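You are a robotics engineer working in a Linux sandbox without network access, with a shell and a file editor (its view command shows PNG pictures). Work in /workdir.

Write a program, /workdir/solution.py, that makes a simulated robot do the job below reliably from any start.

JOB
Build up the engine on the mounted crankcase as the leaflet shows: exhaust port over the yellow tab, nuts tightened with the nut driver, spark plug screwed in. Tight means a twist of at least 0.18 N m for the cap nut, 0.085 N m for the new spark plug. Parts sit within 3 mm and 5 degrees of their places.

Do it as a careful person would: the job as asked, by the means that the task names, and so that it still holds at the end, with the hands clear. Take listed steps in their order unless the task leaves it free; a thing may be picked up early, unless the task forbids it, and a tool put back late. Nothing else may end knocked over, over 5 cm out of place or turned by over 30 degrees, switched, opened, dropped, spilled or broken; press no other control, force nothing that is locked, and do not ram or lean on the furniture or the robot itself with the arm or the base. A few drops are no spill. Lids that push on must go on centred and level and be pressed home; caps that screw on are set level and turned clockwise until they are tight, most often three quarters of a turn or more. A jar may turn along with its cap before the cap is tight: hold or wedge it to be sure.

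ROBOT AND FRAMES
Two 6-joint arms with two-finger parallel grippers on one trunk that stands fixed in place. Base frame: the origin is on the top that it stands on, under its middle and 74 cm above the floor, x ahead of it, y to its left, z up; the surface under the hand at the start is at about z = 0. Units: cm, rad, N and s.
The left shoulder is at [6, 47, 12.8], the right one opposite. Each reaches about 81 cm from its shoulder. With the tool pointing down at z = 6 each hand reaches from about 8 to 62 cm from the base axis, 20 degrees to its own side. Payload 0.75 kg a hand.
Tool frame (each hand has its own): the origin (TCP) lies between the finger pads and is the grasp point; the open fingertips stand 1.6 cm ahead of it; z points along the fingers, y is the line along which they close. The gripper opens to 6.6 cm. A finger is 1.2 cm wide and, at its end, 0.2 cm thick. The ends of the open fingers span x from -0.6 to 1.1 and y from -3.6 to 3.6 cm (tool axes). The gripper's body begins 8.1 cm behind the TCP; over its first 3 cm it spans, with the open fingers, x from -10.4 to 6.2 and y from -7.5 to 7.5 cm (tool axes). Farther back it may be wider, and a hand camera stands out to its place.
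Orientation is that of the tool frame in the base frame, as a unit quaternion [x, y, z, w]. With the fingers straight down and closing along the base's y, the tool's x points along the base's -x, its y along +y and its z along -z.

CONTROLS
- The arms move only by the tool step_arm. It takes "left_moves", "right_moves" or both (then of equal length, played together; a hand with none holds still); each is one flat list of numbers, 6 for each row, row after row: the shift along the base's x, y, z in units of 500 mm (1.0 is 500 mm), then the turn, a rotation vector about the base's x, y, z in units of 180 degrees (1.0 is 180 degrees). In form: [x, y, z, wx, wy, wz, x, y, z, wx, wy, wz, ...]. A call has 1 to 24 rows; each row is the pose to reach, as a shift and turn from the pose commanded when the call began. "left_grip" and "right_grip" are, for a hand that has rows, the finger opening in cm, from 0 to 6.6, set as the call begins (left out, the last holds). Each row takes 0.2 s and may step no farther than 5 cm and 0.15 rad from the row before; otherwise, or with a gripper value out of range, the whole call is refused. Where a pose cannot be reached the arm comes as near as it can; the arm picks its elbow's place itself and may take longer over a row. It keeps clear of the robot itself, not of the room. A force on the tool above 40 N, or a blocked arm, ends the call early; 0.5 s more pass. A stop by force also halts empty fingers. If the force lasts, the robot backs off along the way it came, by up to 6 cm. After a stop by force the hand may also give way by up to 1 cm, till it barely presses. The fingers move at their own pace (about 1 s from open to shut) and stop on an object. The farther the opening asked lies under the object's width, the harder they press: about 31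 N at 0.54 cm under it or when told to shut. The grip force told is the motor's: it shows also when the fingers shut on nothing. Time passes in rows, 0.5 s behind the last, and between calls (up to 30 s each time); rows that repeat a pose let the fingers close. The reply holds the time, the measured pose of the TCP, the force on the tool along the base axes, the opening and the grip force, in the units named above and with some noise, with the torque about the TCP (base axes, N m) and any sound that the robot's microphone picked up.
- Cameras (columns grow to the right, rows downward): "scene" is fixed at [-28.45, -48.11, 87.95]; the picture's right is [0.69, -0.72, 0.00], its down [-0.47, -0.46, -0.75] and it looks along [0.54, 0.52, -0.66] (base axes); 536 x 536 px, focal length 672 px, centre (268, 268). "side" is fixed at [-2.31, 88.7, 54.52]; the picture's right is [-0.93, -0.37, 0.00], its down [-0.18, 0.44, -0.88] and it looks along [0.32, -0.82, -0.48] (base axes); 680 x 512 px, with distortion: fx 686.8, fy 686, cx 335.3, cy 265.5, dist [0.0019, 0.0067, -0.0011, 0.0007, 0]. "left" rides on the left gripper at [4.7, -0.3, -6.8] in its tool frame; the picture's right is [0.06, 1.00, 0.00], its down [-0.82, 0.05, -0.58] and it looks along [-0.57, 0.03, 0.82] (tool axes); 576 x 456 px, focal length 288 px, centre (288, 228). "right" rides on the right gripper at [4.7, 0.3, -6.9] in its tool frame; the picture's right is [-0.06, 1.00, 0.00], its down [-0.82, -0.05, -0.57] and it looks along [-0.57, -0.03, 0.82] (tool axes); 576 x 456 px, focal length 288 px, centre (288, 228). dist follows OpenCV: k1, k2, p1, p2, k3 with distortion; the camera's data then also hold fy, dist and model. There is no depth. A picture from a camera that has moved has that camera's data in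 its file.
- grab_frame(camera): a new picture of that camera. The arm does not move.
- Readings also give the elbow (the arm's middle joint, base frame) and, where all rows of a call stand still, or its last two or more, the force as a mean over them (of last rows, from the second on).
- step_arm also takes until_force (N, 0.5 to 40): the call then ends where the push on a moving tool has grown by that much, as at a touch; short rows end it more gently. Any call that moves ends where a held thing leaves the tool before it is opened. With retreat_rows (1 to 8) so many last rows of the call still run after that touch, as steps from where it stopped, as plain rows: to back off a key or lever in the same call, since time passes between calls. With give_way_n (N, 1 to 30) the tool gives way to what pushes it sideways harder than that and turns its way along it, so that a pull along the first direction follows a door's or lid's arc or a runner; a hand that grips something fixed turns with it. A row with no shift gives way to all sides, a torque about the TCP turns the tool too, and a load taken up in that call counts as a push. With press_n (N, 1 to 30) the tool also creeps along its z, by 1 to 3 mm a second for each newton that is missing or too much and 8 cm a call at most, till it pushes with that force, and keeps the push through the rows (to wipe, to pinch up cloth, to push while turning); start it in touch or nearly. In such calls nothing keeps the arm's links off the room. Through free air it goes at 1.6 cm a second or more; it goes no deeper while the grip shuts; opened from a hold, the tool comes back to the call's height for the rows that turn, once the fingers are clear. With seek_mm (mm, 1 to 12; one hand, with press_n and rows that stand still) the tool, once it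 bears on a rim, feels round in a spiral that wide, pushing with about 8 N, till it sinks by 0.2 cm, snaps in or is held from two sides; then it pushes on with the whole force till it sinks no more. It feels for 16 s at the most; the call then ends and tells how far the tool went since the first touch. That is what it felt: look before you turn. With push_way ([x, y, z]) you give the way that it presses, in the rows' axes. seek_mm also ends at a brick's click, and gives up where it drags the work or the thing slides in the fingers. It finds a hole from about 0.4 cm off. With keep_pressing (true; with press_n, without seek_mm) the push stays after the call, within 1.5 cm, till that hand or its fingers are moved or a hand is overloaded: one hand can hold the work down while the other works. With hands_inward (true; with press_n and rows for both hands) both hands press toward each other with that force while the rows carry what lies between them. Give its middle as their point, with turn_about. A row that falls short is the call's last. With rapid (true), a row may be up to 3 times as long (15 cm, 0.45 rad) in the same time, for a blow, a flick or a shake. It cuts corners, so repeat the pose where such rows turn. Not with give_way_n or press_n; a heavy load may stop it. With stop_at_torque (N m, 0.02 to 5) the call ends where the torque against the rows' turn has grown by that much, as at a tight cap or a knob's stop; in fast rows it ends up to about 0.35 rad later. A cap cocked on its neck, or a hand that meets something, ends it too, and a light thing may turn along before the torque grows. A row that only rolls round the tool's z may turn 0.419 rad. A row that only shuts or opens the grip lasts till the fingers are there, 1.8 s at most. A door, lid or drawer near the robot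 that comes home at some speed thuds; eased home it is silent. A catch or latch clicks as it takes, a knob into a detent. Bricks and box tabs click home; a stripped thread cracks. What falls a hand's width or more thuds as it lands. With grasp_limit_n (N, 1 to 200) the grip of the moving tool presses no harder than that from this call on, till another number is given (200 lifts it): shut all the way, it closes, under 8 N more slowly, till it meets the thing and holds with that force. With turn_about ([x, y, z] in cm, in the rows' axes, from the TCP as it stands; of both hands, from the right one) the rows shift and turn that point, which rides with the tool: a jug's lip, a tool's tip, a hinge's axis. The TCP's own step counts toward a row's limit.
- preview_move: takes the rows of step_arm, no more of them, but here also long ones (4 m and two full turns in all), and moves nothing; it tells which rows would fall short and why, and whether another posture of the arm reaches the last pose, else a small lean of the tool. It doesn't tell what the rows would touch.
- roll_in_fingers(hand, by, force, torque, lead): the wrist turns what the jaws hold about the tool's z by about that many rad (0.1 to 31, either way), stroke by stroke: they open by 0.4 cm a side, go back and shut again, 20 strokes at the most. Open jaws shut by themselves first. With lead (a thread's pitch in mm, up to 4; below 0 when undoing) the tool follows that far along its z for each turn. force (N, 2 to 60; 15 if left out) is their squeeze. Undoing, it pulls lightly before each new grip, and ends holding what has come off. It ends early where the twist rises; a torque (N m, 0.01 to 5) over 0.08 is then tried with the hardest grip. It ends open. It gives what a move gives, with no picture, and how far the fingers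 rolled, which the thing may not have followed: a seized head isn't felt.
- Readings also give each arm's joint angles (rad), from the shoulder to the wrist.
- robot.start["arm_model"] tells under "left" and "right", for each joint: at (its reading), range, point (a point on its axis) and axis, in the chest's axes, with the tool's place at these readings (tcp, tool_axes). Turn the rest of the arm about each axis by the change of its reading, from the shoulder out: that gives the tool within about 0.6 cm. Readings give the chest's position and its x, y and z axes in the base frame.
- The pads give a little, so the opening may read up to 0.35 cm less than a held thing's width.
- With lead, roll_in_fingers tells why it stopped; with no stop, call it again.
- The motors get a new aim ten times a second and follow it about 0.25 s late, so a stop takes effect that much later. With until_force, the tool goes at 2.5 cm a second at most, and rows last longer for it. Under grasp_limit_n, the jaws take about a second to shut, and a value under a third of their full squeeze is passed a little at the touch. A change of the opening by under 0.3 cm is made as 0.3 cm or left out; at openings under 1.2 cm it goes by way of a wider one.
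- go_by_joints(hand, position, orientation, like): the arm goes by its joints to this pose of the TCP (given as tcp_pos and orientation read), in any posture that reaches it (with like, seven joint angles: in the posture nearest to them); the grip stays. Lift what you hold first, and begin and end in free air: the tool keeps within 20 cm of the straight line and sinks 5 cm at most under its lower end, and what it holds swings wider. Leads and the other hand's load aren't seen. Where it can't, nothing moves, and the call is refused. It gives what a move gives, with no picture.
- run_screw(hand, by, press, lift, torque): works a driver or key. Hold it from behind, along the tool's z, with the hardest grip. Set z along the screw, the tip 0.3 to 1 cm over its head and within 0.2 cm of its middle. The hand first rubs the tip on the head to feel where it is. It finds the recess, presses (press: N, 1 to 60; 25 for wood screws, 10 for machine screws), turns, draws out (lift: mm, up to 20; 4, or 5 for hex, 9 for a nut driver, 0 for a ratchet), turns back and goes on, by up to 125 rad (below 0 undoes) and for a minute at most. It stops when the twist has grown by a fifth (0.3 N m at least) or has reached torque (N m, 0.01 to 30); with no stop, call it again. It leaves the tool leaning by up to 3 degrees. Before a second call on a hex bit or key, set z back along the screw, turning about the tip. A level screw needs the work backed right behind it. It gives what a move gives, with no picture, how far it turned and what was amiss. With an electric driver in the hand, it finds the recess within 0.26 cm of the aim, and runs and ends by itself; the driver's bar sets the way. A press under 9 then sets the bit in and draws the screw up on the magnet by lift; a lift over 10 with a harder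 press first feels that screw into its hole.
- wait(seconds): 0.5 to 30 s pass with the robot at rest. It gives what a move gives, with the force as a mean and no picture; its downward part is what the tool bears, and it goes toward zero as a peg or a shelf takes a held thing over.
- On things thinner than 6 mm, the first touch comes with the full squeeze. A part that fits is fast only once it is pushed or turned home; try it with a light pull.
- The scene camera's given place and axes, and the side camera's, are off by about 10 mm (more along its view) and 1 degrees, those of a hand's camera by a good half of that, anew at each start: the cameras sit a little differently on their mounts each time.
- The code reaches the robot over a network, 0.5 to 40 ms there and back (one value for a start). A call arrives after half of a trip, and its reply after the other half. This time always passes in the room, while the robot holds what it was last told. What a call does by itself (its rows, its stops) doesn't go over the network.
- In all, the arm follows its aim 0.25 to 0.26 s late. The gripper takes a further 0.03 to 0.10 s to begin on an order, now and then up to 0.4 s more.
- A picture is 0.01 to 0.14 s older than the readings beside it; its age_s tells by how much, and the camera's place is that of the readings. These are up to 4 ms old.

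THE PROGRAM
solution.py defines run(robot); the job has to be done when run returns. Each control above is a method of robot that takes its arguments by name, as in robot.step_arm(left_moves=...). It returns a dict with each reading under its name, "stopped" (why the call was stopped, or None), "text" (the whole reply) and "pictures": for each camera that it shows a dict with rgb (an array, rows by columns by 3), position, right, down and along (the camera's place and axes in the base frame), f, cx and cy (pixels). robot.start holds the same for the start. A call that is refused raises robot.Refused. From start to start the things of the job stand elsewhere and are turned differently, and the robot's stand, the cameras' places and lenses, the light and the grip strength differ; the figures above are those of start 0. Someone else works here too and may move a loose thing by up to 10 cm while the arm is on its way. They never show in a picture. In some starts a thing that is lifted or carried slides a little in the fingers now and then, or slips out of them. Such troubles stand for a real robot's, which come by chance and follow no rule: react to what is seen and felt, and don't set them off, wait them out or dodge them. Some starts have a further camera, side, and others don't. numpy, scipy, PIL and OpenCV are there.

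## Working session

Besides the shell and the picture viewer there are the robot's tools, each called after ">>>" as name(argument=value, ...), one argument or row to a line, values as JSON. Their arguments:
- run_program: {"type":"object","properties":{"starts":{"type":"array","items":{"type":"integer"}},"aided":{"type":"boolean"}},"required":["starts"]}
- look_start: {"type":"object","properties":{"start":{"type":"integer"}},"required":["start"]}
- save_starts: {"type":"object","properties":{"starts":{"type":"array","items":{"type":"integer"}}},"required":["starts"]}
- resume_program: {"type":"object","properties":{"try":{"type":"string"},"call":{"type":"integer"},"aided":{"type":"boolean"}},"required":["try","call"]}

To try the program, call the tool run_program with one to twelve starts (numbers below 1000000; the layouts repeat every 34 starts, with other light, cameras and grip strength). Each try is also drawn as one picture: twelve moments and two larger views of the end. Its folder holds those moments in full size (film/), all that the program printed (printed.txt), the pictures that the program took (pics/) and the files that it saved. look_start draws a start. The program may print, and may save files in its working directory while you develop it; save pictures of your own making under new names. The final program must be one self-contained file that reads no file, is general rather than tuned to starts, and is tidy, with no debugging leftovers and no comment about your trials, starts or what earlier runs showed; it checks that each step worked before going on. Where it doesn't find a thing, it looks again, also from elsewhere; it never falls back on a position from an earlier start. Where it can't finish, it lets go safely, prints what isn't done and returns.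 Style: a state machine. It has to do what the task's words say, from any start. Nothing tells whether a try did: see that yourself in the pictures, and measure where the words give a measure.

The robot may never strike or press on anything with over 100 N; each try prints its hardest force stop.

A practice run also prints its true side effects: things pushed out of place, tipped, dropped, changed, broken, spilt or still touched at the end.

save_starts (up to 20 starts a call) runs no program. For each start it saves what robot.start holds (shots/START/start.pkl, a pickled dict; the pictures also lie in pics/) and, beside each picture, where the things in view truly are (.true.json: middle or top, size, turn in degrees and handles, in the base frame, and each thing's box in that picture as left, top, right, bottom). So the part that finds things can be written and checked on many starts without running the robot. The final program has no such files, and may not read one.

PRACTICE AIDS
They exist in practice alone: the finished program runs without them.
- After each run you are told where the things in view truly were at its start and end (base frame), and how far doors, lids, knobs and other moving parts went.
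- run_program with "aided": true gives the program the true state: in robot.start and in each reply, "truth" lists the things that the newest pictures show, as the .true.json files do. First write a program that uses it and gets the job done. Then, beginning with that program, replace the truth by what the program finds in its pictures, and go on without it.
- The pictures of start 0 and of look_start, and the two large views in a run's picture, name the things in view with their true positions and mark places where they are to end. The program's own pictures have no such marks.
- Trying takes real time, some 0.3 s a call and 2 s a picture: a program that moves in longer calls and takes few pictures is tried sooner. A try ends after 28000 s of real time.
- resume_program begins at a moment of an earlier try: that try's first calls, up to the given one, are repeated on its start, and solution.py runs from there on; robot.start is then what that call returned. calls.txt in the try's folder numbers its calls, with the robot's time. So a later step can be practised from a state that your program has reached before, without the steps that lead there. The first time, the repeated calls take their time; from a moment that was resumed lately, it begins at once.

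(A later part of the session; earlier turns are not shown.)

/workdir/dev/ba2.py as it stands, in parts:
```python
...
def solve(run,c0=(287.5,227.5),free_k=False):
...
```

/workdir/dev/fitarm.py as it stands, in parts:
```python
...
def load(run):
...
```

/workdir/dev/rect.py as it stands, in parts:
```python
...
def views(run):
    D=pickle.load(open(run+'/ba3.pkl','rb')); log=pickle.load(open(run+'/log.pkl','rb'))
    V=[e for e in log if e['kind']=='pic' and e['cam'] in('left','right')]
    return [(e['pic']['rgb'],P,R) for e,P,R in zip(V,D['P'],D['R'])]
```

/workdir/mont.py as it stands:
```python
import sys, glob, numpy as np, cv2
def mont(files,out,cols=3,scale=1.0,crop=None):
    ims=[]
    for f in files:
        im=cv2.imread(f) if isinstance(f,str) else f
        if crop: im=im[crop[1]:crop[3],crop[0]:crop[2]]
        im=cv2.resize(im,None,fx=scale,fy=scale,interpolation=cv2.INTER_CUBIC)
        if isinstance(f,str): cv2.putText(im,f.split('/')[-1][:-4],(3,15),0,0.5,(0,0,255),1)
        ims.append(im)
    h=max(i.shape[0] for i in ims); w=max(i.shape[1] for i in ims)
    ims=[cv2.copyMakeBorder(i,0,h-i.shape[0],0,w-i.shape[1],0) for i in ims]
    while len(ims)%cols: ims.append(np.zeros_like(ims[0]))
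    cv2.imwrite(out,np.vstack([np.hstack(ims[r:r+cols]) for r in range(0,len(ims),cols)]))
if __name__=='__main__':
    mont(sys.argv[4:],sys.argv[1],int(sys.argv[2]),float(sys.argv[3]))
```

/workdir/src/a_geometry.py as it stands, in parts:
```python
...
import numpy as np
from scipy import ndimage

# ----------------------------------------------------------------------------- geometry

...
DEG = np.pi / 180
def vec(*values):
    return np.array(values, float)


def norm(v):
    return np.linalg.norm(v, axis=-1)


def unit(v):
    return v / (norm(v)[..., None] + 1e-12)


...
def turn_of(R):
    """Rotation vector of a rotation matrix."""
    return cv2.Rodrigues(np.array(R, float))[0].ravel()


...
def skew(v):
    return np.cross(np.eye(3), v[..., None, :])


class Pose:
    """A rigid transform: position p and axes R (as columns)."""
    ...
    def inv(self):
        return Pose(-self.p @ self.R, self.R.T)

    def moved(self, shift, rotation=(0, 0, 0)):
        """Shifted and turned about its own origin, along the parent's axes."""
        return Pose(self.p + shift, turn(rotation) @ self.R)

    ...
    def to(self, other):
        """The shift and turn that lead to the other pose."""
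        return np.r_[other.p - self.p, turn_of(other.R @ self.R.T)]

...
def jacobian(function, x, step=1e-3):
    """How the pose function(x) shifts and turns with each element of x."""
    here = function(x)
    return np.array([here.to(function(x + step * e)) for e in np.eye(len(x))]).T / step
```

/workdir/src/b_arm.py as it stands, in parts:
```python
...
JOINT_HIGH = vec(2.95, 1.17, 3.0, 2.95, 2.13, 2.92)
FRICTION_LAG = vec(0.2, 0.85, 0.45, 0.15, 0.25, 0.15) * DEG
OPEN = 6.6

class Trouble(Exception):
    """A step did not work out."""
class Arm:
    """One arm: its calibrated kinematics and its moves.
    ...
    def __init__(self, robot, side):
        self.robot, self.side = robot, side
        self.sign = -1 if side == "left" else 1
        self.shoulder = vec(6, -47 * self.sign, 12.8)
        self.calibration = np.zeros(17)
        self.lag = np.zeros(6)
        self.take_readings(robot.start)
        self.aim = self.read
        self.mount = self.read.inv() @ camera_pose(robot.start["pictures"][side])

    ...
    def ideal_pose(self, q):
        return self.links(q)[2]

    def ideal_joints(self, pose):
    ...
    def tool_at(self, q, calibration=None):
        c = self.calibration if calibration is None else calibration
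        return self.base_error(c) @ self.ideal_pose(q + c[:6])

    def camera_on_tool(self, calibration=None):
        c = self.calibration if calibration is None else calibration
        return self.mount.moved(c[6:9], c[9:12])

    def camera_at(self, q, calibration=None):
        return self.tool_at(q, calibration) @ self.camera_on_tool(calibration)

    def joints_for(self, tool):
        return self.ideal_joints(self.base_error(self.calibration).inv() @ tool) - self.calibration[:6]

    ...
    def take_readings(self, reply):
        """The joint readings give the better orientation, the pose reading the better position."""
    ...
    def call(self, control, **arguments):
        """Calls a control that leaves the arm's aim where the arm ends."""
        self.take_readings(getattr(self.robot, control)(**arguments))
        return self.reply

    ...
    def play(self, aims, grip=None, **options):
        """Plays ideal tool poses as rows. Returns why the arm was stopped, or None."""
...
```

View /workdir/view/m.png

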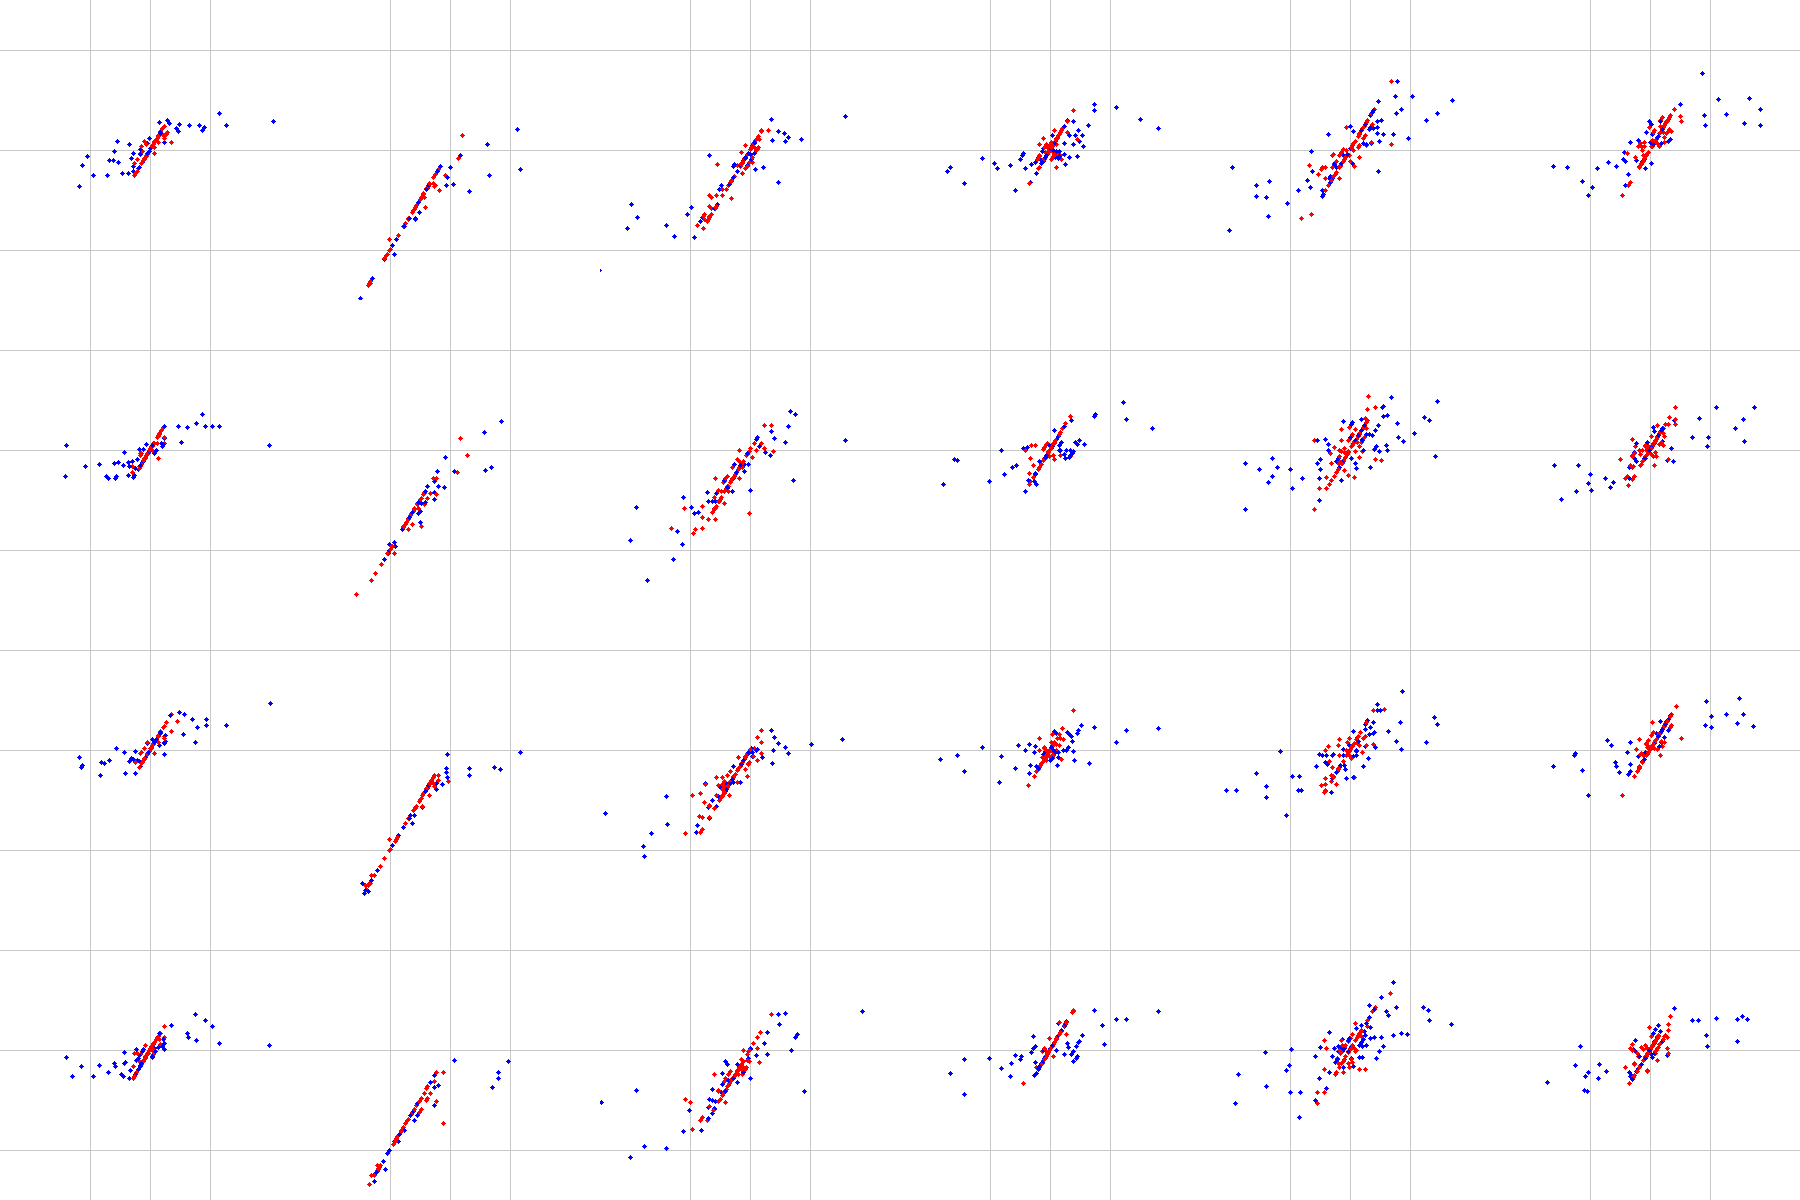

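```bash
cd /workdir; python3 - <<'E'
import glob,json,numpy as np
from mont import *
fs=[]
for s in range(34):
    T={}
    for f in glob.glob(f'shots/{s}/pics/*.true.json'):
        for t in json.load(open(f))['things']: T[(t['name'],tuple(t['centre']))]=t
    near=[(k[0].split()[-1],k[1][:2]) for k in T if k[1][0]<13]
    lf=[(t['centre'],t['size'],t['yaw']) for t in T.values() if 'leaflet' in t['name']]
    if near: print(s,near)
    if s<8: print('   ',lf)
mont(['shots/5/pics/000_scene.png','shots/5/pics/000_left.png']+glob.glob('shots/5/pics/000_side.png')+['shots/0/pics/000_side.png','shots/0/pics/000_scene.png'],'view/m.png',2,1.2)
E
```

```text
    []
    [([61.4, -2.1, 13.3], [42.0, 19.3, 26.5], -98.0)]
2 [('plug', (8.9, -17.5))]
    [([60.0, -3.4, 13.3], [42.0, 19.3, 26.5], -91.0)]
    [([62.0, -8.0, 13.3], [42.0, 19.3, 26.5], -93.0)]
4 [('nut', (9.3, 3.3))]
    [([54.4, 5.3, 13.3], [42.0, 19.3, 26.5], -91.0)]
5 [('barrel', (-0.3, 10.6)), ('head', (12.1, 4.1)), ('nut', (12.8, -20.4))]
    [([49.7, 11.7, 13.3], [42.0, 19.3, 26.5], -98.0)]
6 [('barrel', (8.6, -7.8)), ('nut', (11.6, -1.1)), ('plug', (9.6, -20.1))]
    [([53.6, -2.3, 13.3], [42.0, 19.3, 26.5], -87.0)]
7 [('head', (10.6, 29.6))]
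    [([66.8, 16.3, 13.3], [42.0, 19.3, 26.5], -90.0)]
8 [('barrel', (0.6, 15.2))]
9 [('head', (9.4, 21.7))]
16 [('barrel', (11.1, -8.0))]
18 [('barrel', (10.7, -1.1))]
21 [('barrel', (12.4, -1.4)), ('head', (3.3, 30.7))]
22 [('barrel', (11.6, 0.2)), ('head', (12.8, 11.3)), ('nut', (12.8, -13.6))]
24 [('head', (8.7, 25.8))]
27 [('head', (2.3, 20.6))]
28 [('head', (10.4, 3.0))]
30 [('head', (3.3, 20.8)), ('plug', (7.6, -16.3))]
31 [('barrel', (-0.5, 18.4)), ('nut', (9.7, 9.7))]
```

View /workdir/view/m.png

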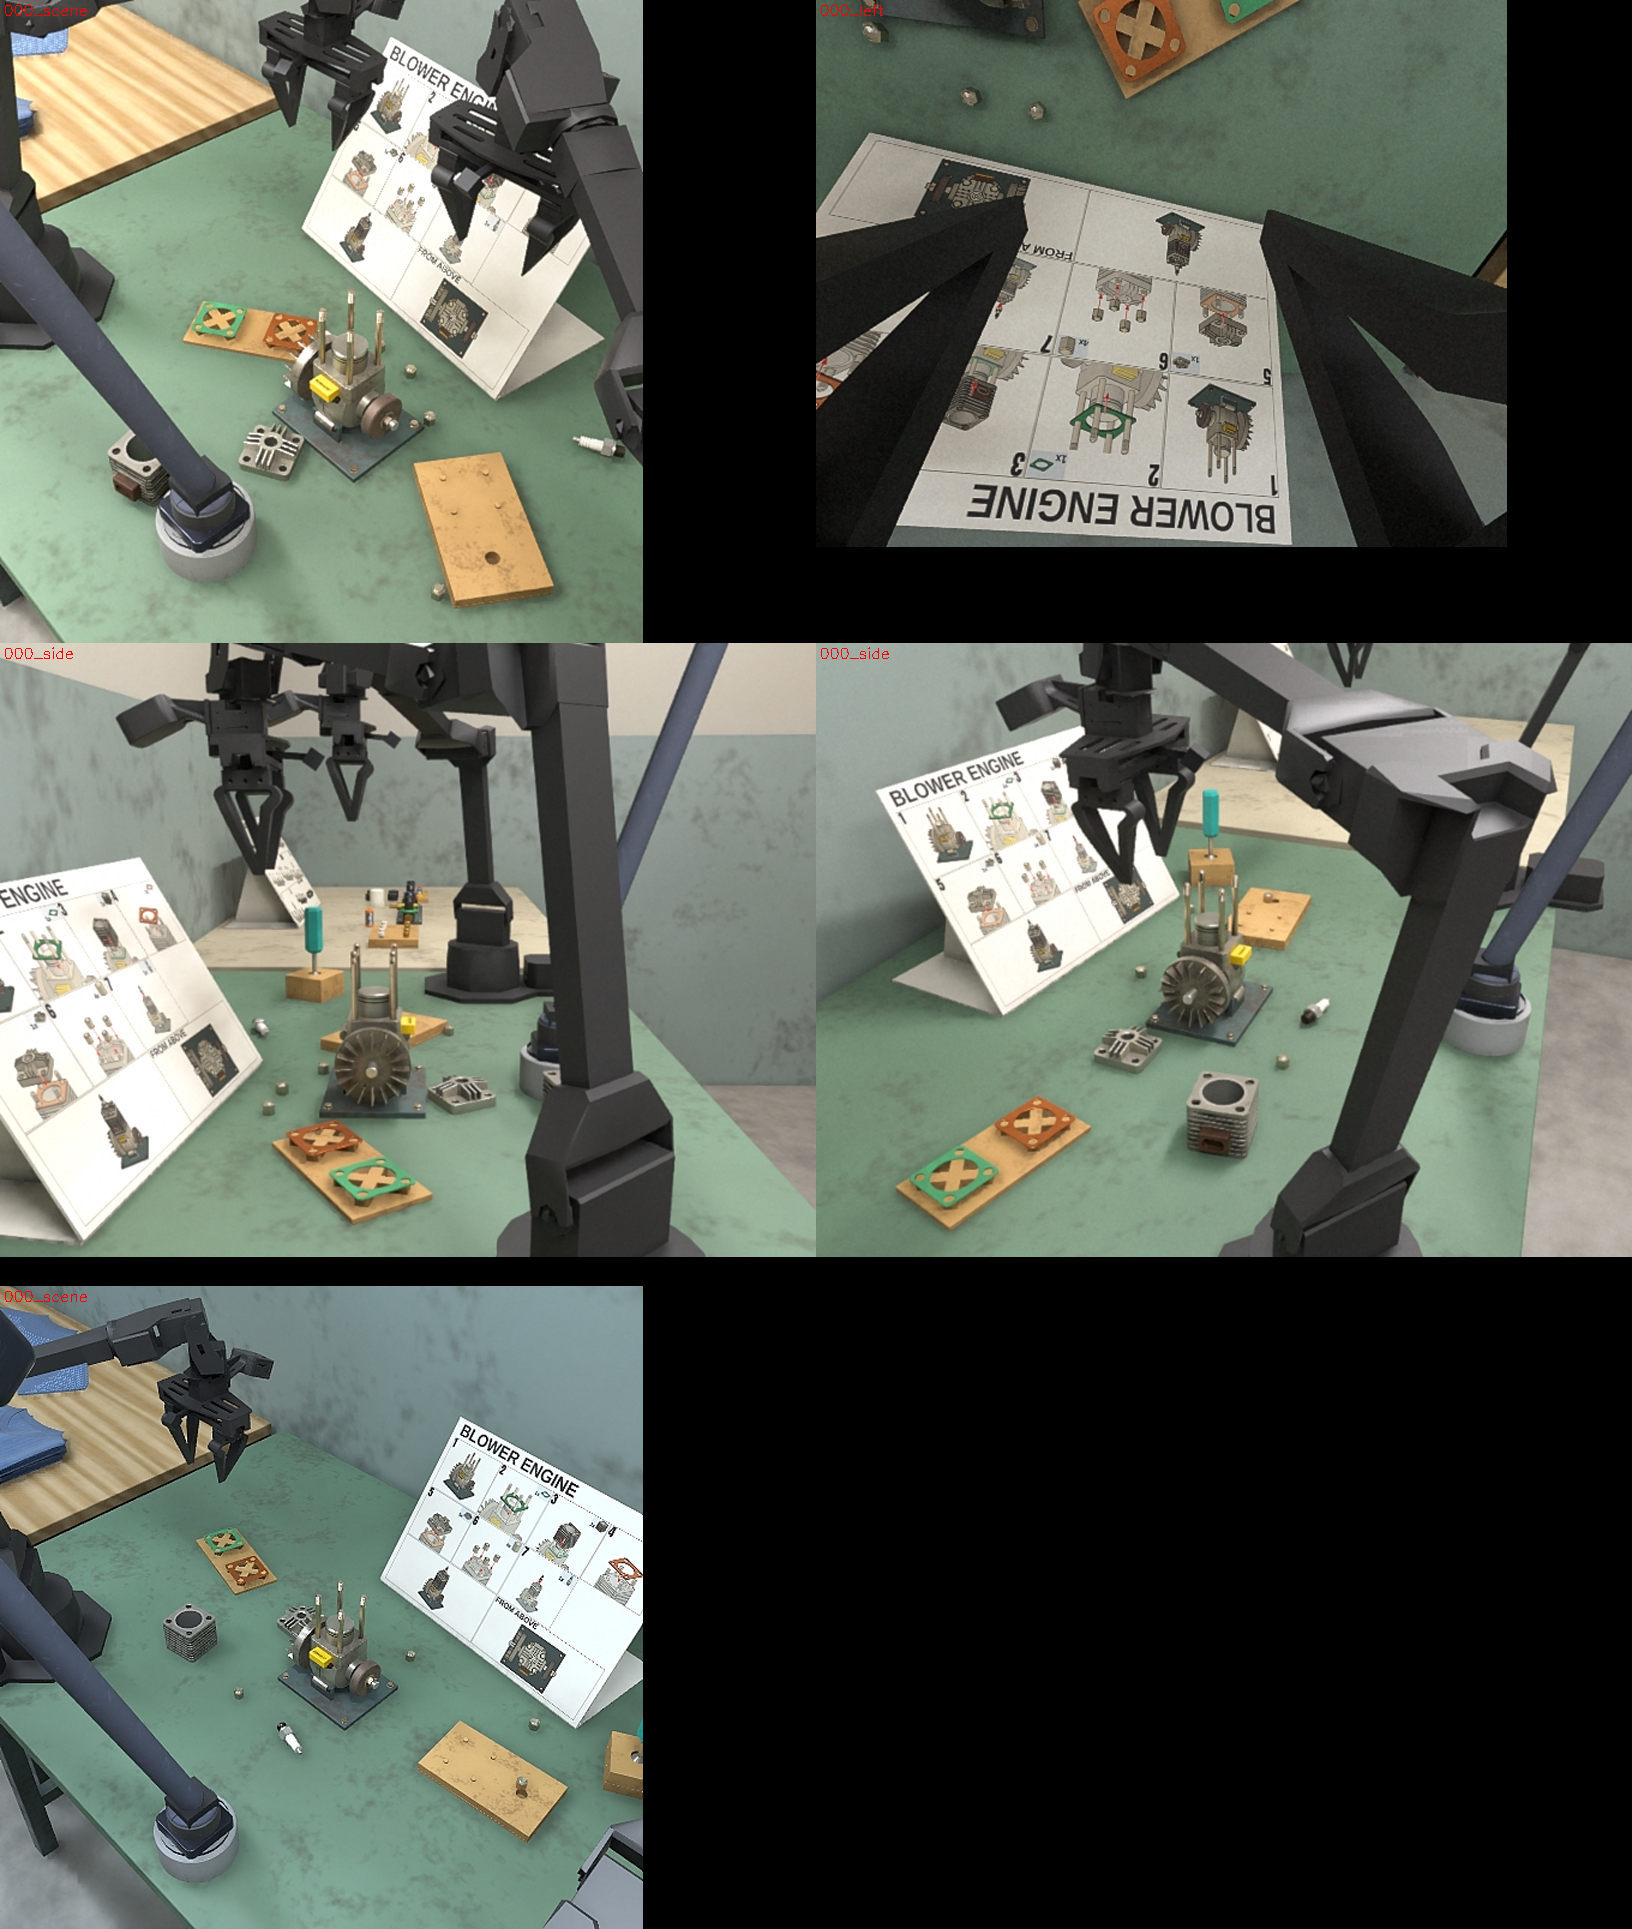

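```bash
cd /workdir/src; python3 - <<'E'
s=open('b_arm.py').read()
s=s.replace('''FRICTION_LAG = vec(0.2, 0.85, 0.45, 0.15, 0.25, 0.15) * DEG
''','''FRICTION_LAG = np.array([[-0.2, -1.15, -0.6, -0.12, -0.25, -0.25], [0.2, -0.05, 0.15, 0.12, 0.25, 0.25]]) * DEG
''')
s=s.replace('''        self.lag = np.zeros(6)
''','''        self.friction = FRICTION_LAG.copy()
''')
s+='''
    def follow(self, path, grip=None, insist=False, rest=0, **options):
        """Runs through joint angles, each joint aimed ahead by the lag that its friction causes."""
        lag = self.ideal_joints(self.aim) - self.q
        low, high = (np.minimum(self.friction[0], lag), np.maximum(self.friction[1], lag)) if insist else self.friction
        aims, last = [self.aim], self.q
        for q in path:
            lag, last = np.clip(lag + 10 * (q - last), low, high), q
            aims += steps_between(aims[-1], self.ideal_pose(q + lag), 4.9, 0.147)
        return self.play(aims[1:] + aims[-1:] * rest, grip, **options)

    def swing(self, tool, grip=None, pace=1.0):
        """Goes to a pose by the joints, through free air."""
        start, goal = self.q, self.joints_for(tool)
        fine = np.linspace(start, goal, 61)
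        poses = [self.ideal_pose(q) for q in fine]
        effort = np.r_[0, np.cumsum([max(norm(d[:3]) / 4.2, norm(d[3:]) / 0.135) + 1e-6
                                     for d in (a.to(b) for a, b in zip(poses, poses[1:]))])] / pace
        count = int(np.ceil(effort[-1]))
        marks = np.r_[np.linspace(0, 1, count + 1)[1:-1], 1 - 0.35 / count, 1] * effort[-1]
        path = [start + (goal - start) * s for s in np.interp(marks, effort, np.linspace(0, 1, 61))]
        if self.follow(path, grip, rest=1):
            raise Trouble("the %s arm was stopped on its way" % self.side)
        lag = self.ideal_joints(self.aim) - self.q
        for j in np.flatnonzero((abs(goal - start) > 3 * DEG) & (abs(lag) < 2 * DEG)):
            way = int(goal[j] > start[j])
            self.friction[way, j] += (0.3 if j < 3 else 0.1) * (lag[j] - self.friction[way, j])

    def glide(self, tool, step=1.5, grip=None, **options):
        """Goes to a pose in a straight line. Returns why the arm was stopped, or None."""
        path = [self.joints_for(pose) for pose in steps_between(self.tool, tool, step, 0.12)]
        return self.follow(path, grip, **options)

    def settle(self, tool, ahead=0.0, within=0.05, height=0.15, tilt=0.9 * DEG, tries=10):
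        """Nudges the joints till the point so far ahead of the TCP is in place. Returns the miss sideways."""
        tip = Pose(ahead * Z)
        scale = vec(within, within, height, tilt, tilt, 0.6 * DEG)
        for attempt in range(tries + 1):
            miss = (self.tool @ tip).to(tool @ tip)
            size = max(norm(miss[:2]) / within, abs(miss[2]) / height, norm(miss[3:5]) / tilt, abs(miss[5]) / scale[5])
            if size < 1 + 0.06 * attempt or attempt == tries:
                return norm(miss[:2])
            J = jacobian(lambda q: self.tool_at(q) @ tip, self.q) / scale[:, None]
            best = None
            for big in itertools.product((False, True), repeat=3):
                used = np.r_[big, True, True, True]
                change = np.zeros(6)
                change[used] = np.linalg.lstsq(J[:, used], miss / scale, rcond=None)[0]
                cost = norm(J @ change - miss / scale) ** 2 + 0.3 * sum(big)
                if best is None or cost < best[0]:
                    best = cost, change
            self.follow([self.q + np.where(abs(best[1]) > 0.04 * DEG, best[1], 0)], insist=True, rest=1)

    def anchor(self):
        """Makes the arm's aim known again after a control that moved it by itself. Only in free air."""
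        quaternion = Rotation.from_matrix(self.read.R).as_quat()
        aim = self.read
        self.call("go_by_joints", hand=self.side, position=aim.p.tolist(), orientation=quaternion.tolist())
        self.aim = aim

    def set_grip(self, width, force=None):
        options = {} if force is None else {"grasp_limit_n": force}
        self.play([self.aim] * (1 if force is None else 5), width, **options)


def steps_between(start, goal, shift, angle):
    """Poses on the straight way to the goal, no farther apart than given."""
    way = start.to(goal)
    count = max(1, int(np.ceil(max(norm(way[:3]) / shift, norm(way[3:]) / angle))))
    return [start.moved(way[:3] * k / count, way[3:] * k / count) for k in range(1, count + 1)]
'''
open('b_arm.py','w').write(s)
s=open('a_geometry.py').read()
s=s.replace("from scipy import ndimage\n","from scipy import ndimage\nfrom scipy.spatial.transform import Rotation\n")
s=s.replace('''    return cv2.Rodrigues(np.array(R, float))[0].ravel()''','''    return Rotation.from_matrix(R).as_rotvec()''')
open('a_geometry.py','w').write(s)
E
cat > c_view.py <<'E'


# ----------------------------------------------------------------------------- pictures

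FOCAL, CENTRE, COLUMNS, ROWS = 288.0, vec(287.5, 227.5), 576, 456
TIP_Z, TIP_X = 1.61, 0.35


def camera_pose(picture):
    u, _, vt = np.linalg.svd(np.array([picture["right"], picture["down"], picture["along"]], float).T)
    return Pose(picture["position"], u @ vt)


def project(camera, points):
    local = camera.local(points)
    return FOCAL * local[..., :2] / np.maximum(local[..., 2:], 0.5) + CENTRE


def sample(image, pixels):
    """The image's values at pixel places (rows by columns by 2)."""
    pixels = np.asarray(pixels, np.float32)
    return cv2.remap(image, pixels[..., 0], pixels[..., 1], cv2.INTER_LINEAR, borderMode=cv2.BORDER_REPLICATE)


def finger_edges(width, side):
    """Start and end of a finger's three outer edges as its camera sees them (tool frame)."""
    inner, outer = side * (width / 2 - 0.015), side * (width / 2 + 0.096)
    top, low = vec(0.851, inner, TIP_Z), vec(-0.157, inner, TIP_Z)
    back = vec(0.851, outer, TIP_Z)
    along_back, along_low = vec(0.218, side * 0.399, -1), vec(-0.368, side * 0.103, -1)
    return [(back + 0.15 * along_back, back + 3.0 * along_back),
            (low + 0.2 * (top - low), top + 0.15 * (low - top)),
            (low + 4.5 * along_low, low + 0.2 * along_low)]


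class View:
    """A picture of a hand camera, with the arm's posture when it was taken."""

    def __init__(self, arm, picture):
        self.arm, self.width = arm, arm.width
        self.rgb = np.ascontiguousarray(picture["rgb"], np.uint8)
        self.q = arm.ideal_joints(camera_pose(picture) @ arm.mount.inv())
        self.place()

    def place(self, margin=5):
        """Takes the camera's pose and the fingers' outline from the arm's calibration."""
        self.tool, self.camera = self.arm.tool_at(self.q), self.arm.camera_at(self.q)
        hidden = np.zeros((ROWS, COLUMNS), np.uint8)
        for side in (-1, 1):
            (back, far_back), _, (far_low, low) = (project(self.arm.camera_on_tool(), np.array(edge))
                                                   for edge in finger_edges(self.width, side))
            knuckle = far_back + 0.15 * (far_back - back)
            outline = [back - 0.06 * (far_back - back), knuckle, knuckle + (side * 200, -12), knuckle + (side * 900, 200),
                       low + 4 * (far_low - low), low - 0.05 * (far_low - low)]
            cv2.fillPoly(hidden, [np.round(outline).astype(np.int32)], 1)
        self.free = 1 - cv2.dilate(hidden, np.ones((2 * margin + 1,) * 2, np.uint8))
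        self.free[[0, 1, -2, -1]] = self.free[:, [0, 1, -2, -1]] = 0

    def project(self, points):
        return project(self.camera, points)

    def shows(self, pixels):
        column, row = np.moveaxis(np.clip(np.round(pixels), 0, (COLUMNS - 1, ROWS - 1)).astype(int), -1, 0)
        return self.free[row, column] > 0

    def rays(self, pixels):
        return unit(np.concatenate([(pixels - CENTRE) / FOCAL, np.ones_like(pixels[..., :1])], -1) @ self.camera.R.T)

    def colours(self, points):
        return sample(self.rgb, self.project(points)[None])[0].astype(float)


def find_edges(image, pixels, normals, reach, polarity=0):
    """How far along each normal the best edge lies, and its contrast. Polarity 1 asks for dark to light."""
    steps = np.arange(-reach - 1.5, reach + 1.6, 0.5)
    along = normals[:, ::-1] * (1, -1)
    profile = sum(sample(image, (pixels + k * along)[:, None] + steps[:, None] * normals[:, None]).astype(np.float32)
                  for k in (-1, 0, 1)) / 3
    rise = profile[:, 4:] - profile[:, :-4]
    contrast = np.maximum(polarity * rise.mean(-1), 0) if polarity else np.sqrt((rise ** 2).mean(-1))
    left, middle, right = contrast[:, :-2], contrast[:, 1:-1], contrast[:, 2:]
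    steps = steps[3:-3]
    score = np.where((middle >= left) & (middle > right), np.sqrt(middle) * np.exp(-0.5 * (steps / reach) ** 2), 0)
    pick = np.arange(len(pixels)), score.argmax(1)
    bend = np.minimum(left[pick] - 2 * middle[pick] + right[pick], -1e-3)
    return steps[pick[1]] + np.clip(0.25 * (left[pick] - right[pick]) / bend, -0.3, 0.3), middle[pick] * (score[pick] > 0)


def image_normals(camera, points, tangents):
    pixels = project(camera, points)
    along = unit(project(camera, points + 0.05 * tangents) - pixels)
    return pixels, along[:, ::-1] * (1, -1)


def pixel_gradient(camera, points):
    """How the pixel of each point moves with the point (n by 2 by 3)."""
    local = camera.local(points)
    depth = np.maximum(local[:, 2], 0.5)[:, None]
    return FOCAL / depth[..., None] * (camera.R.T[:2] - (local[:, :2] / depth)[..., None] * camera.R[:, 2])
E
cat > d_calibrate.py <<'E'


# ----------------------------------------------------------------------------- calibration

CALIBRATION_SPREAD = np.r_[vec(1, 0.7, 0.7, 3, 3, 3) * DEG, [0.6] * 3, [0.5 * DEG] * 3, [0.12] * 3, [0.25 * DEG] * 2]


def table_mask(rgb):
    red, green, blue = np.moveaxis(cv2.GaussianBlur(rgb, (0, 0), 1).astype(np.float32) + 1, -1, 0)
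    return ((green > 1.06 * red) & (green < 1.7 * red) & (green > 1.04 * blue) & (green > 50)).astype(np.uint8)


def feature_tracks(views):
    """Spots seen in several views, each as a list of (view, pixel, whether it lies on the table top)."""
    sift, matcher = cv2.SIFT_create(contrastThreshold=0.008, enable_precise_upscale=True), cv2.BFMatcher()
    lens = np.array([[FOCAL, 0, CENTRE[0]], [0, FOCAL, CENTRE[1]], [0, 0, 1]])
    pixels, looks, on_table, parent = [], [], [], {}
    for view in views:
        grey = cv2.cvtColor(view.rgb, cv2.COLOR_RGB2GRAY)
        same_hand = np.median([v.rgb[..., 1] for v in views if v.arm is view.arm], 0)
        spots, descriptors = sift.detectAndCompute(grey, cv2.erode((same_hand > 75).astype(np.uint8), np.ones((13, 13))))
        room = cv2.distanceTransform(table_mask(view.rgb), cv2.DIST_L2, 3)
        pixels.append(np.array([s.pt for s in spots]))
        looks.append(descriptors)
        on_table.append([room[int(s.pt[1]), int(s.pt[0])] > 1.5 * s.size + 2 for s in spots])

    def root(item):
        while parent.setdefault(item, item) != item:
            item = parent[item]
        return item

    for a, b in itertools.combinations([k for k in range(len(views)) if len(pixels[k]) > 12], 2):
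        pairs = np.array([(m.queryIdx, m.trainIdx) for m, rival in matcher.knnMatch(looks[a], looks[b], k=2)
                          if m.distance < 0.75 * rival.distance])
        if len(pairs) >= 12:
            _, agree = cv2.findEssentialMat(pixels[a][pairs[:, 0]], pixels[b][pairs[:, 1]], lens, cv2.RANSAC, 0.999, 0.8, 300)
            if agree is not None and agree.sum() >= 10:
                for i, j in pairs[agree.ravel() > 0]:
                    parent[root((a, i))] = root((b, j))
    tracks = {}
    for k, i in list(parent):
        tracks.setdefault(root((k, i)), []).append((k, pixels[k][i], on_table[k][i]))
    return [track for track in tracks.values() if len({k for k, _, _ in track}) == len(track)]


def finger_equations(arm, calibration, outlines, reach):
    """Misses between the fingers' edges in the pictures and in the model, and how the mount changes them."""
    camera, misses, rates = arm.camera_on_tool(calibration), [], []
    for (width, image), side in itertools.product(outlines, (-1, 1)):
        for (start, end), count in zip(finger_edges(width, side), (20, 10, 20)):
            points = np.linspace(start, end, count)
            pixels, normals = image_normals(camera, points, side * unit(end - start) * (-1 if count == 10 else 1))
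            normals *= np.sign(((pixels - project(camera, vec(0.3, side * (width / 2 + 0.6), -0.4))) * normals).sum(1))[:, None]
            offsets, contrast = find_edges(image, pixels, normals, reach, polarity=1)
            good = (contrast > 10) & np.all((pixels > 5) & (pixels < (COLUMNS - 5, ROWS - 5)), 1)
            moves = np.einsum("ni,nij->nj", normals, pixel_gradient(camera, points))
            misses.append(-offsets[good])
            rates.append(np.c_[-moves, np.cross(moves, points - camera.p)][good])
    return np.concatenate(misses), np.concatenate(rates)


def calibrate(arms, views, finger_views):
    """Bundle adjustment of both arms' calibrations. Returns the spots' places and the median miss in pixels."""
    spots, flat, seen = [], [], []
    for track in feature_tracks(views):
        across = [np.eye(3) - np.outer(ray, ray) for ray in (views[k].rays(pixel) for k, pixel, _ in track)]
        if np.linalg.eigvalsh(sum(across))[0] > 0.015:
            spot = np.linalg.solve(sum(across), sum(m @ views[k].camera.p for m, (k, _, _) in zip(across, track)))
            if -8 < spot[2] < 30:
                seen += [(k, len(spots), *pixel) for k, pixel, _ in track]
                spots.append(spot)
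                flat.append(all(on_table for _, _, on_table in track))
    if len(spots) < 60:
        raise Trouble("the pictures show too little to calibrate the arms")
    spots, flat, seen = np.array(spots), np.array(flat), np.array(seen)
    view_of, spot_of, pixels = seen[:, 0].astype(int), seen[:, 1].astype(int), seen[:, 2:]
    owner = [arms.index(view.arm) for view in views]
    outlines = [[(arm.width, np.median([v.rgb for v in views if v.arm is arm], 0).astype(np.uint8))]
                + [(v.width, v.rgb) for v in finger_views if v.arm is arm] for arm in arms]
    state, prior = np.array([arm.calibration for arm in arms]), np.tile(CALIBRATION_SPREAD ** -2, 2)
    for step in range(36):
        scale = max(0.6, 20 * 0.7 ** step)
        if step % 6 == 0:
            twists = np.zeros((len(views), 6, 2, 17))
            for twist, view, k in zip(twists, views, owner):
                twist[:, k] = jacobian(lambda c: view.arm.camera_at(view.q, c), state[k])
        miss, by_spot, by_state = np.zeros((len(seen), 2)), np.zeros((len(seen), 2, 3)), np.zeros((len(seen), 2, 34))
        for index, (view, k) in enumerate(zip(views, owner)):
            rows, camera = view_of == index, view.arm.camera_at(view.q, state[k])
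            points = spots[spot_of[rows]]
            miss[rows], by_spot[rows] = project(camera, points) - pixels[rows], pixel_gradient(camera, points)
            by_state[rows] = np.concatenate([-by_spot[rows], by_spot[rows] @ skew(points - camera.p)], 2) \
                @ twists[index].reshape(6, 34)
        weight = 2 * (1 + (norm(miss) / scale) ** 2) ** (-0.5 if step < 14 else -1)
        by_spot, by_state, wmiss = by_spot * weight[:, None, None], by_state * weight[:, None, None], miss * weight[:, None]
        spot_h, spot_g, link = np.tile(np.eye(3) * 1e-3, (len(spots), 1, 1)), np.zeros((len(spots), 3)), np.zeros((len(spots), 34, 3))
        np.add.at(spot_h, spot_of, by_spot.transpose(0, 2, 1) @ by_spot)
        np.add.at(spot_g, spot_of, np.einsum("nij,ni->nj", by_spot, wmiss))
        np.add.at(link, spot_of, by_state.transpose(0, 2, 1) @ by_spot)
        level = flat * (20 / scale) ** 2 / (1 + (4 * spots[:, 2] / scale) ** 2) ** 2
        spot_h[:, 2, 2] += level
        spot_g[:, 2] += level * spots[:, 2]
        spot_h, rates = np.linalg.inv(spot_h), by_state.reshape(-1, 34)
        H = rates.T @ rates + np.diag(prior) - np.einsum("mij,mkj->ik", link @ spot_h, link)
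        g = rates.T @ wmiss.ravel() + prior * state.ravel() - np.einsum("mij,mj->i", link @ spot_h, spot_g)
        for k, arm in enumerate(arms if step >= 16 else ()):
            reach = max(2.0, 24 * 0.75 ** (step - 16))
            misses, rates = finger_equations(arm, state[k], outlines[k], reach)
            weight, mount = (6 / reach) ** 2 / (1 + (3 * misses / reach) ** 2), slice(17 * k + 6, 17 * k + 12)
            H[mount, mount] += rates.T * weight @ rates
            g[mount] += rates.T * weight @ misses
        change = -np.linalg.solve(H, g)
        state += change.reshape(2, 17)
        spots -= np.einsum("mij,mj->mi", spot_h, spot_g + change @ link)
    for arm, calibration in zip(arms, state):
        arm.calibration = calibration
    for view in views:
        view.place()
    worst = np.zeros(len(spots))
    np.maximum.at(worst, spot_of, norm(miss))
    return spots[worst < 1.0], float(np.median(norm(miss)))
E
cd ..; cat > build.py <<'E'
import glob,sys
def source(): return ''.join(open(f).read() for f in sorted(glob.glob('/workdir/src/[a-z]_*.py')))
if __name__=='__main__':
    open('/workdir/dev/eng.py','w').write(source())
    if 'final' in sys.argv: open('/workdir/solution.py','w').write(source())
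E
python3 build.py; cat > dev/off.py <<'E'
import pickle,sys,time,types
sys.path[:0]=['/workdir','/workdir/dev']
from eng import *
from mont import mont
np.set_printoptions(suppress=True,linewidth=220,precision=2)
def oldrun(run):
    st=int(run.split('start')[1]); start=pickle.load(open(f'/workdir/shots/{st}/start.pkl','rb'))
    rob=types.SimpleNamespace(start=start); arms=[Arm(rob,s) for s in('left','right')]; V=[]
    for e in pickle.load(open(f'/workdir/runs/{run}/log.pkl','rb')):
        if e['kind']=='pic' and e['cam'] in('left','right'):
            a=arms[e['cam']=='right']; a.take_readings(e['o']); v=View(a,e['pic']); v.tag=e.get('tag'); V.append(v)
    for a in arms: a.width=6.59
    return arms,V
def show_cal(arms):
    for a in arms:
        c=a.calibration; print('  off',c[:6]/DEG,'mount',a.camera_on_tool().p,c[9:12]/DEG,'base',c[12:15],c[15:]/DEG)
E
cat > dev/t16.py <<'E'
from off import *
for run in ['006_start0','005_start3','005_start7','005_start12']:
    arms,V=oldrun(run)
    S=[v for a in arms for v in [v for v in V if v.arm is a and v.width>6.5][:8]]
    t=time.time(); sp,m=calibrate(arms,S,[v for v in V if 1.5<v.width<2.5]); print(run,len(sp),m,time.time()-t); show_cal(arms)
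    for a in arms: a.calibration*=0
    for v in V: v.place()
    S=[v for v in V if v.width>6.5][:48]
    if run[2]=='6': S=[v for i,v in enumerate(V) if v.width>6.5 and i<53]
    t=time.time(); sp,m=calibrate(arms,S,[v for v in V if 1.5<v.width<2.5]); print(run,len(sp),m,time.time()-t); show_cal(arms)
    for v in V: v.place()
    for a in arms: a.robot=None; a.reply=None
    pickle.dump((arms,V),open(f'/workdir/runs/{run}/cal.pkl','wb'))
E
cd dev; python3 t16.py
```

```text
006_start0 627 0.20654371979250472 7.096338272094727
  off [ 0.12 -0.68 -0.35 -0.07  0.16  0.54] mount [ 5.31 -0.24 -6.59] [ 0.24 -0.03 -0.08] base [ 0.   -0.02 -0.04] [0.11 0.76]
  off [ 0.4  -0.22  0.03 -2.25  0.17  0.6 ] mount [ 4.96  0.08 -7.15] [-0.34  0.    0.45] base [-0.    0.02  0.23] [-0.32  0.27]
006_start0 1017 0.28665155203635695 55.52709126472473
  off [ 0.17 -0.66 -0.43 -0.07  0.23  0.61] mount [ 5.31 -0.23 -6.59] [ 0.26 -0.01 -0.06] base [ 0.   -0.04 -0.01] [0.18 0.84]
  off [ 0.45 -0.35 -0.21 -2.2   0.51  0.87] mount [ 4.96  0.06 -7.15] [-0.42 -0.04  0.35] base [-0.    0.04 -0.03] [-0.35  0.22]
005_start3 450 0.2024655629402496 5.62247633934021
  off [ 0.78  0.35  0.24  0.28 -3.19 -2.09] mount [ 5.37 -0.42 -6.84] [-0.22  0.69 -0.6 ] base [-0.01  0.02  0.11] [ 0.06 -0.4 ]
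  off [-0.63 -0.35 -0.15 -0.15  1.16  2.23] mount [ 5.68  0.26 -7.78] [0.33 0.1  0.82] base [ 0.01 -0.02  0.07] [0.19 0.6 ]
005_start3 1407 0.29088375683470913 42.705703258514404
  off [ 0.69  0.29  0.3   0.34 -3.18 -1.76] mount [ 5.45 -0.31 -7.03] [-0.17  0.68 -0.17] base [-0.01 -0.03 -0.01] [ 0.17 -0.41]
  off [-0.7  -0.54 -0.18 -0.11  1.23  2.21] mount [ 5.68  0.27 -7.79] [0.38 0.09 0.82] base [0.01 0.03 0.  ] [0.12 0.7 ]
005_start7 695 0.20816758944935376 5.554950475692749
  off [ 0.02  0.05 -0.15  0.01  0.41  6.18] mount [ 5.26  0.3  -6.77] [0.45 0.26 0.76] base [-0.01  0.19 -0.  ] [ 0.03 -0.05]
  off [-1.13  0.32 -1.24  4.16  1.55 -0.66] mount [ 4.92 -0.1  -7.34] [ 0.03  0.39 -0.01] base [ 0.01 -0.19 -0.2 ] [ 0.46 -0.06]
005_start7 1970 0.2430181860992646 47.156437158584595
  off [-0.01  0.09 -0.04  0.05  0.27  6.6 ] mount [ 5.33  0.45 -6.98] [0.51 0.27 1.3 ] base [-0.01  0.16 -0.09] [ 0.08 -0.15]
  off [-1.22  0.3  -1.15  4.18  1.51 -2.99] mount [ 5.14  0.1  -7.33] [0.02 0.03 2.29] base [ 0.01 -0.16 -0.19] [0.47 0.22]
005_start12 930 0.2030526689093632 6.27852463722229
  off [ 0.34 -0.66 -0.28 -1.44  1.54  2.07] mount [ 4.67 -0.32 -6.56] [-0.06 -0.05  0.03] base [-0.01  0.07 -0.04] [0.35 0.67]
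  off [-0.73 -0.31 -0.12  2.66  0.83 -0.78] mount [ 5.21  0.26 -6.56] [-0.15 -0.08  0.63] base [ 0.01 -0.07  0.11] [-0.11  0.29]
005_start12 2324 0.26976205540575804 47.87288212776184
  off [ 0.39 -0.4  -0.35 -1.44  1.53  0.53] mount [ 4.6  -0.56 -6.71] [-0.23  0.14 -1.6 ] base [-0.01  0.09 -0.16] [0.15 0.51]
  off [-0.78 -0.24 -0.13  2.68  0.84 -0.81] mount [ 5.22  0.26 -6.56] [-0.16 -0.1   0.64] base [ 0.01 -0.09  0.03] [0.   0.26]
```

```bash
cd /workdir/src; python3 - <<'E'
s=open('d_calibrate.py').read()
s=s.replace('''def finger_equations(''','''def rough_mount(arm, width, image):
    """The shift of the camera on its mount that puts the open fingers' tips where the picture shows them."""
    grey = cv2.GaussianBlur(image[..., 1], (0, 0), 1)
    dark = cv2.morphologyEx((grey < 0.55 * np.median(grey[:150])).astype(np.uint8), cv2.MORPH_OPEN, np.ones((3, 3)))
    labels, tips = cv2.connectedComponents(dark)[1], []
    for columns in (slice(60, 280), slice(296, 516)):
        half = labels[:, columns]
        rows, cols = np.nonzero(half == 1 + np.bincount(half[300:].ravel(), minlength=2)[1:].argmax())
        if not len(rows):
            raise Trouble("the %s camera does not show the fingers" % arm.side)
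        tips.append((columns.start + cols[rows == rows.min()].mean(), rows.min() - 1))
    corners, shift = np.array([(0.851, side * (width / 2 + 0.096), TIP_Z) for side in (-1, 1)]), np.zeros(3)
    for _ in range(4):
        camera = arm.mount.moved(shift)
        shift += np.linalg.lstsq(pixel_gradient(camera, corners).reshape(4, 3), (project(camera, corners) - tips).ravel(),
                                 rcond=None)[0]
    return shift


def finger_equations(''')
s=s.replace("side * unit(end - start) * (-1 if count == 10 else 1))","unit(end - start))")
s=s.replace('''    for step in range(36):
''','''    for calibration, arm, outline in zip(state, arms, outlines):
        calibration[6:9] = rough_mount(arm, *outline[0])
    for step in range(30):
''')
s=s.replace('''enumerate(arms if step >= 16 else ()):
            reach = max(2.0, 24 * 0.75 ** (step - 16))''','''enumerate(arms):
            reach = max(2.0, 8 * 0.8 ** step)''')
s=s.replace("np.median([v.rgb for v in views if v.arm is arm], 0).astype(np.uint8)","np.percentile([v.rgb for v in views if v.arm is arm], 60, 0).astype(np.uint8)")
s=s.replace('''    for view in views:
        grey = cv2.cvtColor(view.rgb, cv2.COLOR_RGB2GRAY)
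        same_hand = np.median([v.rgb[..., 1] for v in views if v.arm is view.arm], 0)
        spots, descriptors = sift.detectAndCompute(grey, cv2.erode((same_hand > 75).astype(np.uint8), np.ones((13, 13))))
''','''    for view in views:
        grey = cv2.cvtColor(view.rgb, cv2.COLOR_RGB2GRAY)
        spots, descriptors = sift.detectAndCompute(grey, cv2.erode(view.free, np.ones((9, 9))))
''')
# reorder: mount first, then tracks
a=s.index("    outlines = [[(arm.width"); b=s.index("    for step in range(30)")
s=s[:a]+'''    state, prior = np.array([arm.calibration for arm in arms]), np.tile(CALIBRATION_SPREAD ** -2, 2)
'''+s[b:]
s=s.replace('''    spots, flat, seen = [], [], []
''','''    outlines = []
    for arm in arms:
        own = [view for view in views if view.arm is arm]
        fingers = own[-1].width, np.percentile([view.rgb for view in own], 60, 0).astype(np.uint8)
        outlines.append([fingers] + [(view.width, view.rgb) for view in finger_views if view.arm is arm])
        arm.calibration[6:9] = rough_mount(arm, *fingers)
        for view in own:
            view.place()
    spots, flat, seen = [], [], []
''')
open('d_calibrate.py','w').write(s)
E
cd ..; python3 build.py; cd dev; sed -i 's/\[:48\]/[::2]/; s/and i<53\]/and i<53 and (i>27 or i%2)]/' t16.py; python3 t16.py; python3 - <<'E'
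from off import *
ims=[]
for run in ['006_start0','005_start3','005_start7']:
    arms,V=pickle.load(open(f'/workdir/runs/{run}/cal.pkl','rb'))
    for v in ([V[0],V[10],V[11],V[26]] if run[2]=='6' else [V[0],V[-1]]):
        im=v.rgb[...,::-1].copy(); im[v.free==0,2]+=60; ims.append(im)
mont(ims,'/workdir/view/m.png',4,.7)
E
```

```text
006_start0 618 0.21004281031296362 6.87679123878479
  off [ 0.14 -0.72 -0.37 -0.08  0.17  0.54] mount [ 5.31 -0.24 -6.59] [ 0.24 -0.02 -0.09] base [ 0.   -0.02 -0.06] [0.11 0.83]
  off [ 0.42 -0.33  0.03 -2.24  0.21  0.65] mount [ 4.96  0.08 -7.15] [-0.36  0.    0.43] base [-0.    0.02  0.2 ] [-0.38  0.34]
006_start0 650 0.2450912964371868 32.24829912185669
  off [ 0.28 -0.47 -0.42 -0.11  0.18  0.63] mount [ 5.3  -0.23 -6.59] [ 0.26  0.03 -0.07] base [ 0.    0.01 -0.01] [-0.09  0.79]
  off [ 0.51 -0.61 -0.17 -2.17  0.56  0.89] mount [ 4.96  0.06 -7.15] [-0.43 -0.01  0.34] base [-0.   -0.01 -0.05] [-0.47  0.32]
005_start3 437 0.1970903187299715 5.535226345062256
  off [ 0.75  0.3   0.24  0.29 -3.18 -2.11] mount [ 5.38 -0.42 -6.85] [-0.24  0.7  -0.62] base [-0.01  0.03  0.1 ] [ 0.09 -0.36]
  off [-0.65 -0.41 -0.11 -0.15  1.12  2.2 ] mount [ 5.68  0.27 -7.79] [0.35 0.11 0.84] base [ 0.01 -0.03  0.07] [0.19 0.65]
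005_start3 780 0.2453621121508966 13.2320077419281
  off [ 0.63  0.28  0.4   0.34 -3.31 -2.25] mount [ 5.38 -0.44 -6.86] [-0.3   0.72 -0.67] base [-0.01  0.04  0.13] [ 0.02 -0.48]
  off [-0.73 -0.47 -0.12 -0.11  1.16  2.15] mount [ 5.69  0.27 -7.8 ] [0.38 0.09 0.85] base [ 0.01 -0.04 -0.02] [0.23 0.52]
005_start7 713 0.20476151719114888 6.16291069984436
  off [ 0.02  0.13 -0.18 -0.01  0.42  6.17] mount [ 5.26  0.3  -6.78] [0.44 0.26 0.75] base [-0.01  0.19 -0.02] [-0.04 -0.09]
  off [-1.16  0.31 -1.22  4.16  1.54 -0.66] mount [ 4.93 -0.1  -7.35] [ 0.03  0.38 -0.01] base [ 0.01 -0.19 -0.23] [ 0.5  -0.05]
005_start7 1250 0.20479808336962643 15.141936302185059
  off [ 0.06  0.2  -0.1  -0.    0.28  6.11] mount [ 5.27  0.29 -6.79] [0.4  0.27 0.72] base [-0.01  0.19  0.03] [-0.09 -0.13]
  off [-1.23  0.27 -1.12  4.17  1.47 -2.27] mount [ 5.16  0.03 -7.32] [ 0.03 -0.    1.53] base [ 0.01 -0.19 -0.15] [0.44 0.27]
005_start12 928 0.20268299162488296 6.0033769607543945
  off [ 0.33 -0.71 -0.27 -1.43  1.54  2.05] mount [ 4.67 -0.32 -6.57] [-0.06 -0.06  0.02] base [-0.01  0.07 -0.05] [0.39 0.72]
  off [-0.73 -0.29 -0.12  2.67  0.83 -0.79] mount [ 5.22  0.26 -6.57] [-0.14 -0.09  0.64] base [ 0.01 -0.07  0.1 ] [-0.1   0.29]
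005_start12 1440 0.23417634255667122 14.166388988494873
  off [ 0.36 -0.53 -0.45 -1.45  1.61  2.07] mount [ 4.67 -0.33 -6.58] [-0.09  0.01  0.01] base [-0.01  0.06 -0.04] [0.4  0.61]
  off [-0.8  -0.34 -0.06  2.68  0.78 -0.82] mount [ 5.23  0.25 -6.57] [-0.17 -0.12  0.61] base [ 0.01 -0.06  0.09] [-0.11  0.33]
```

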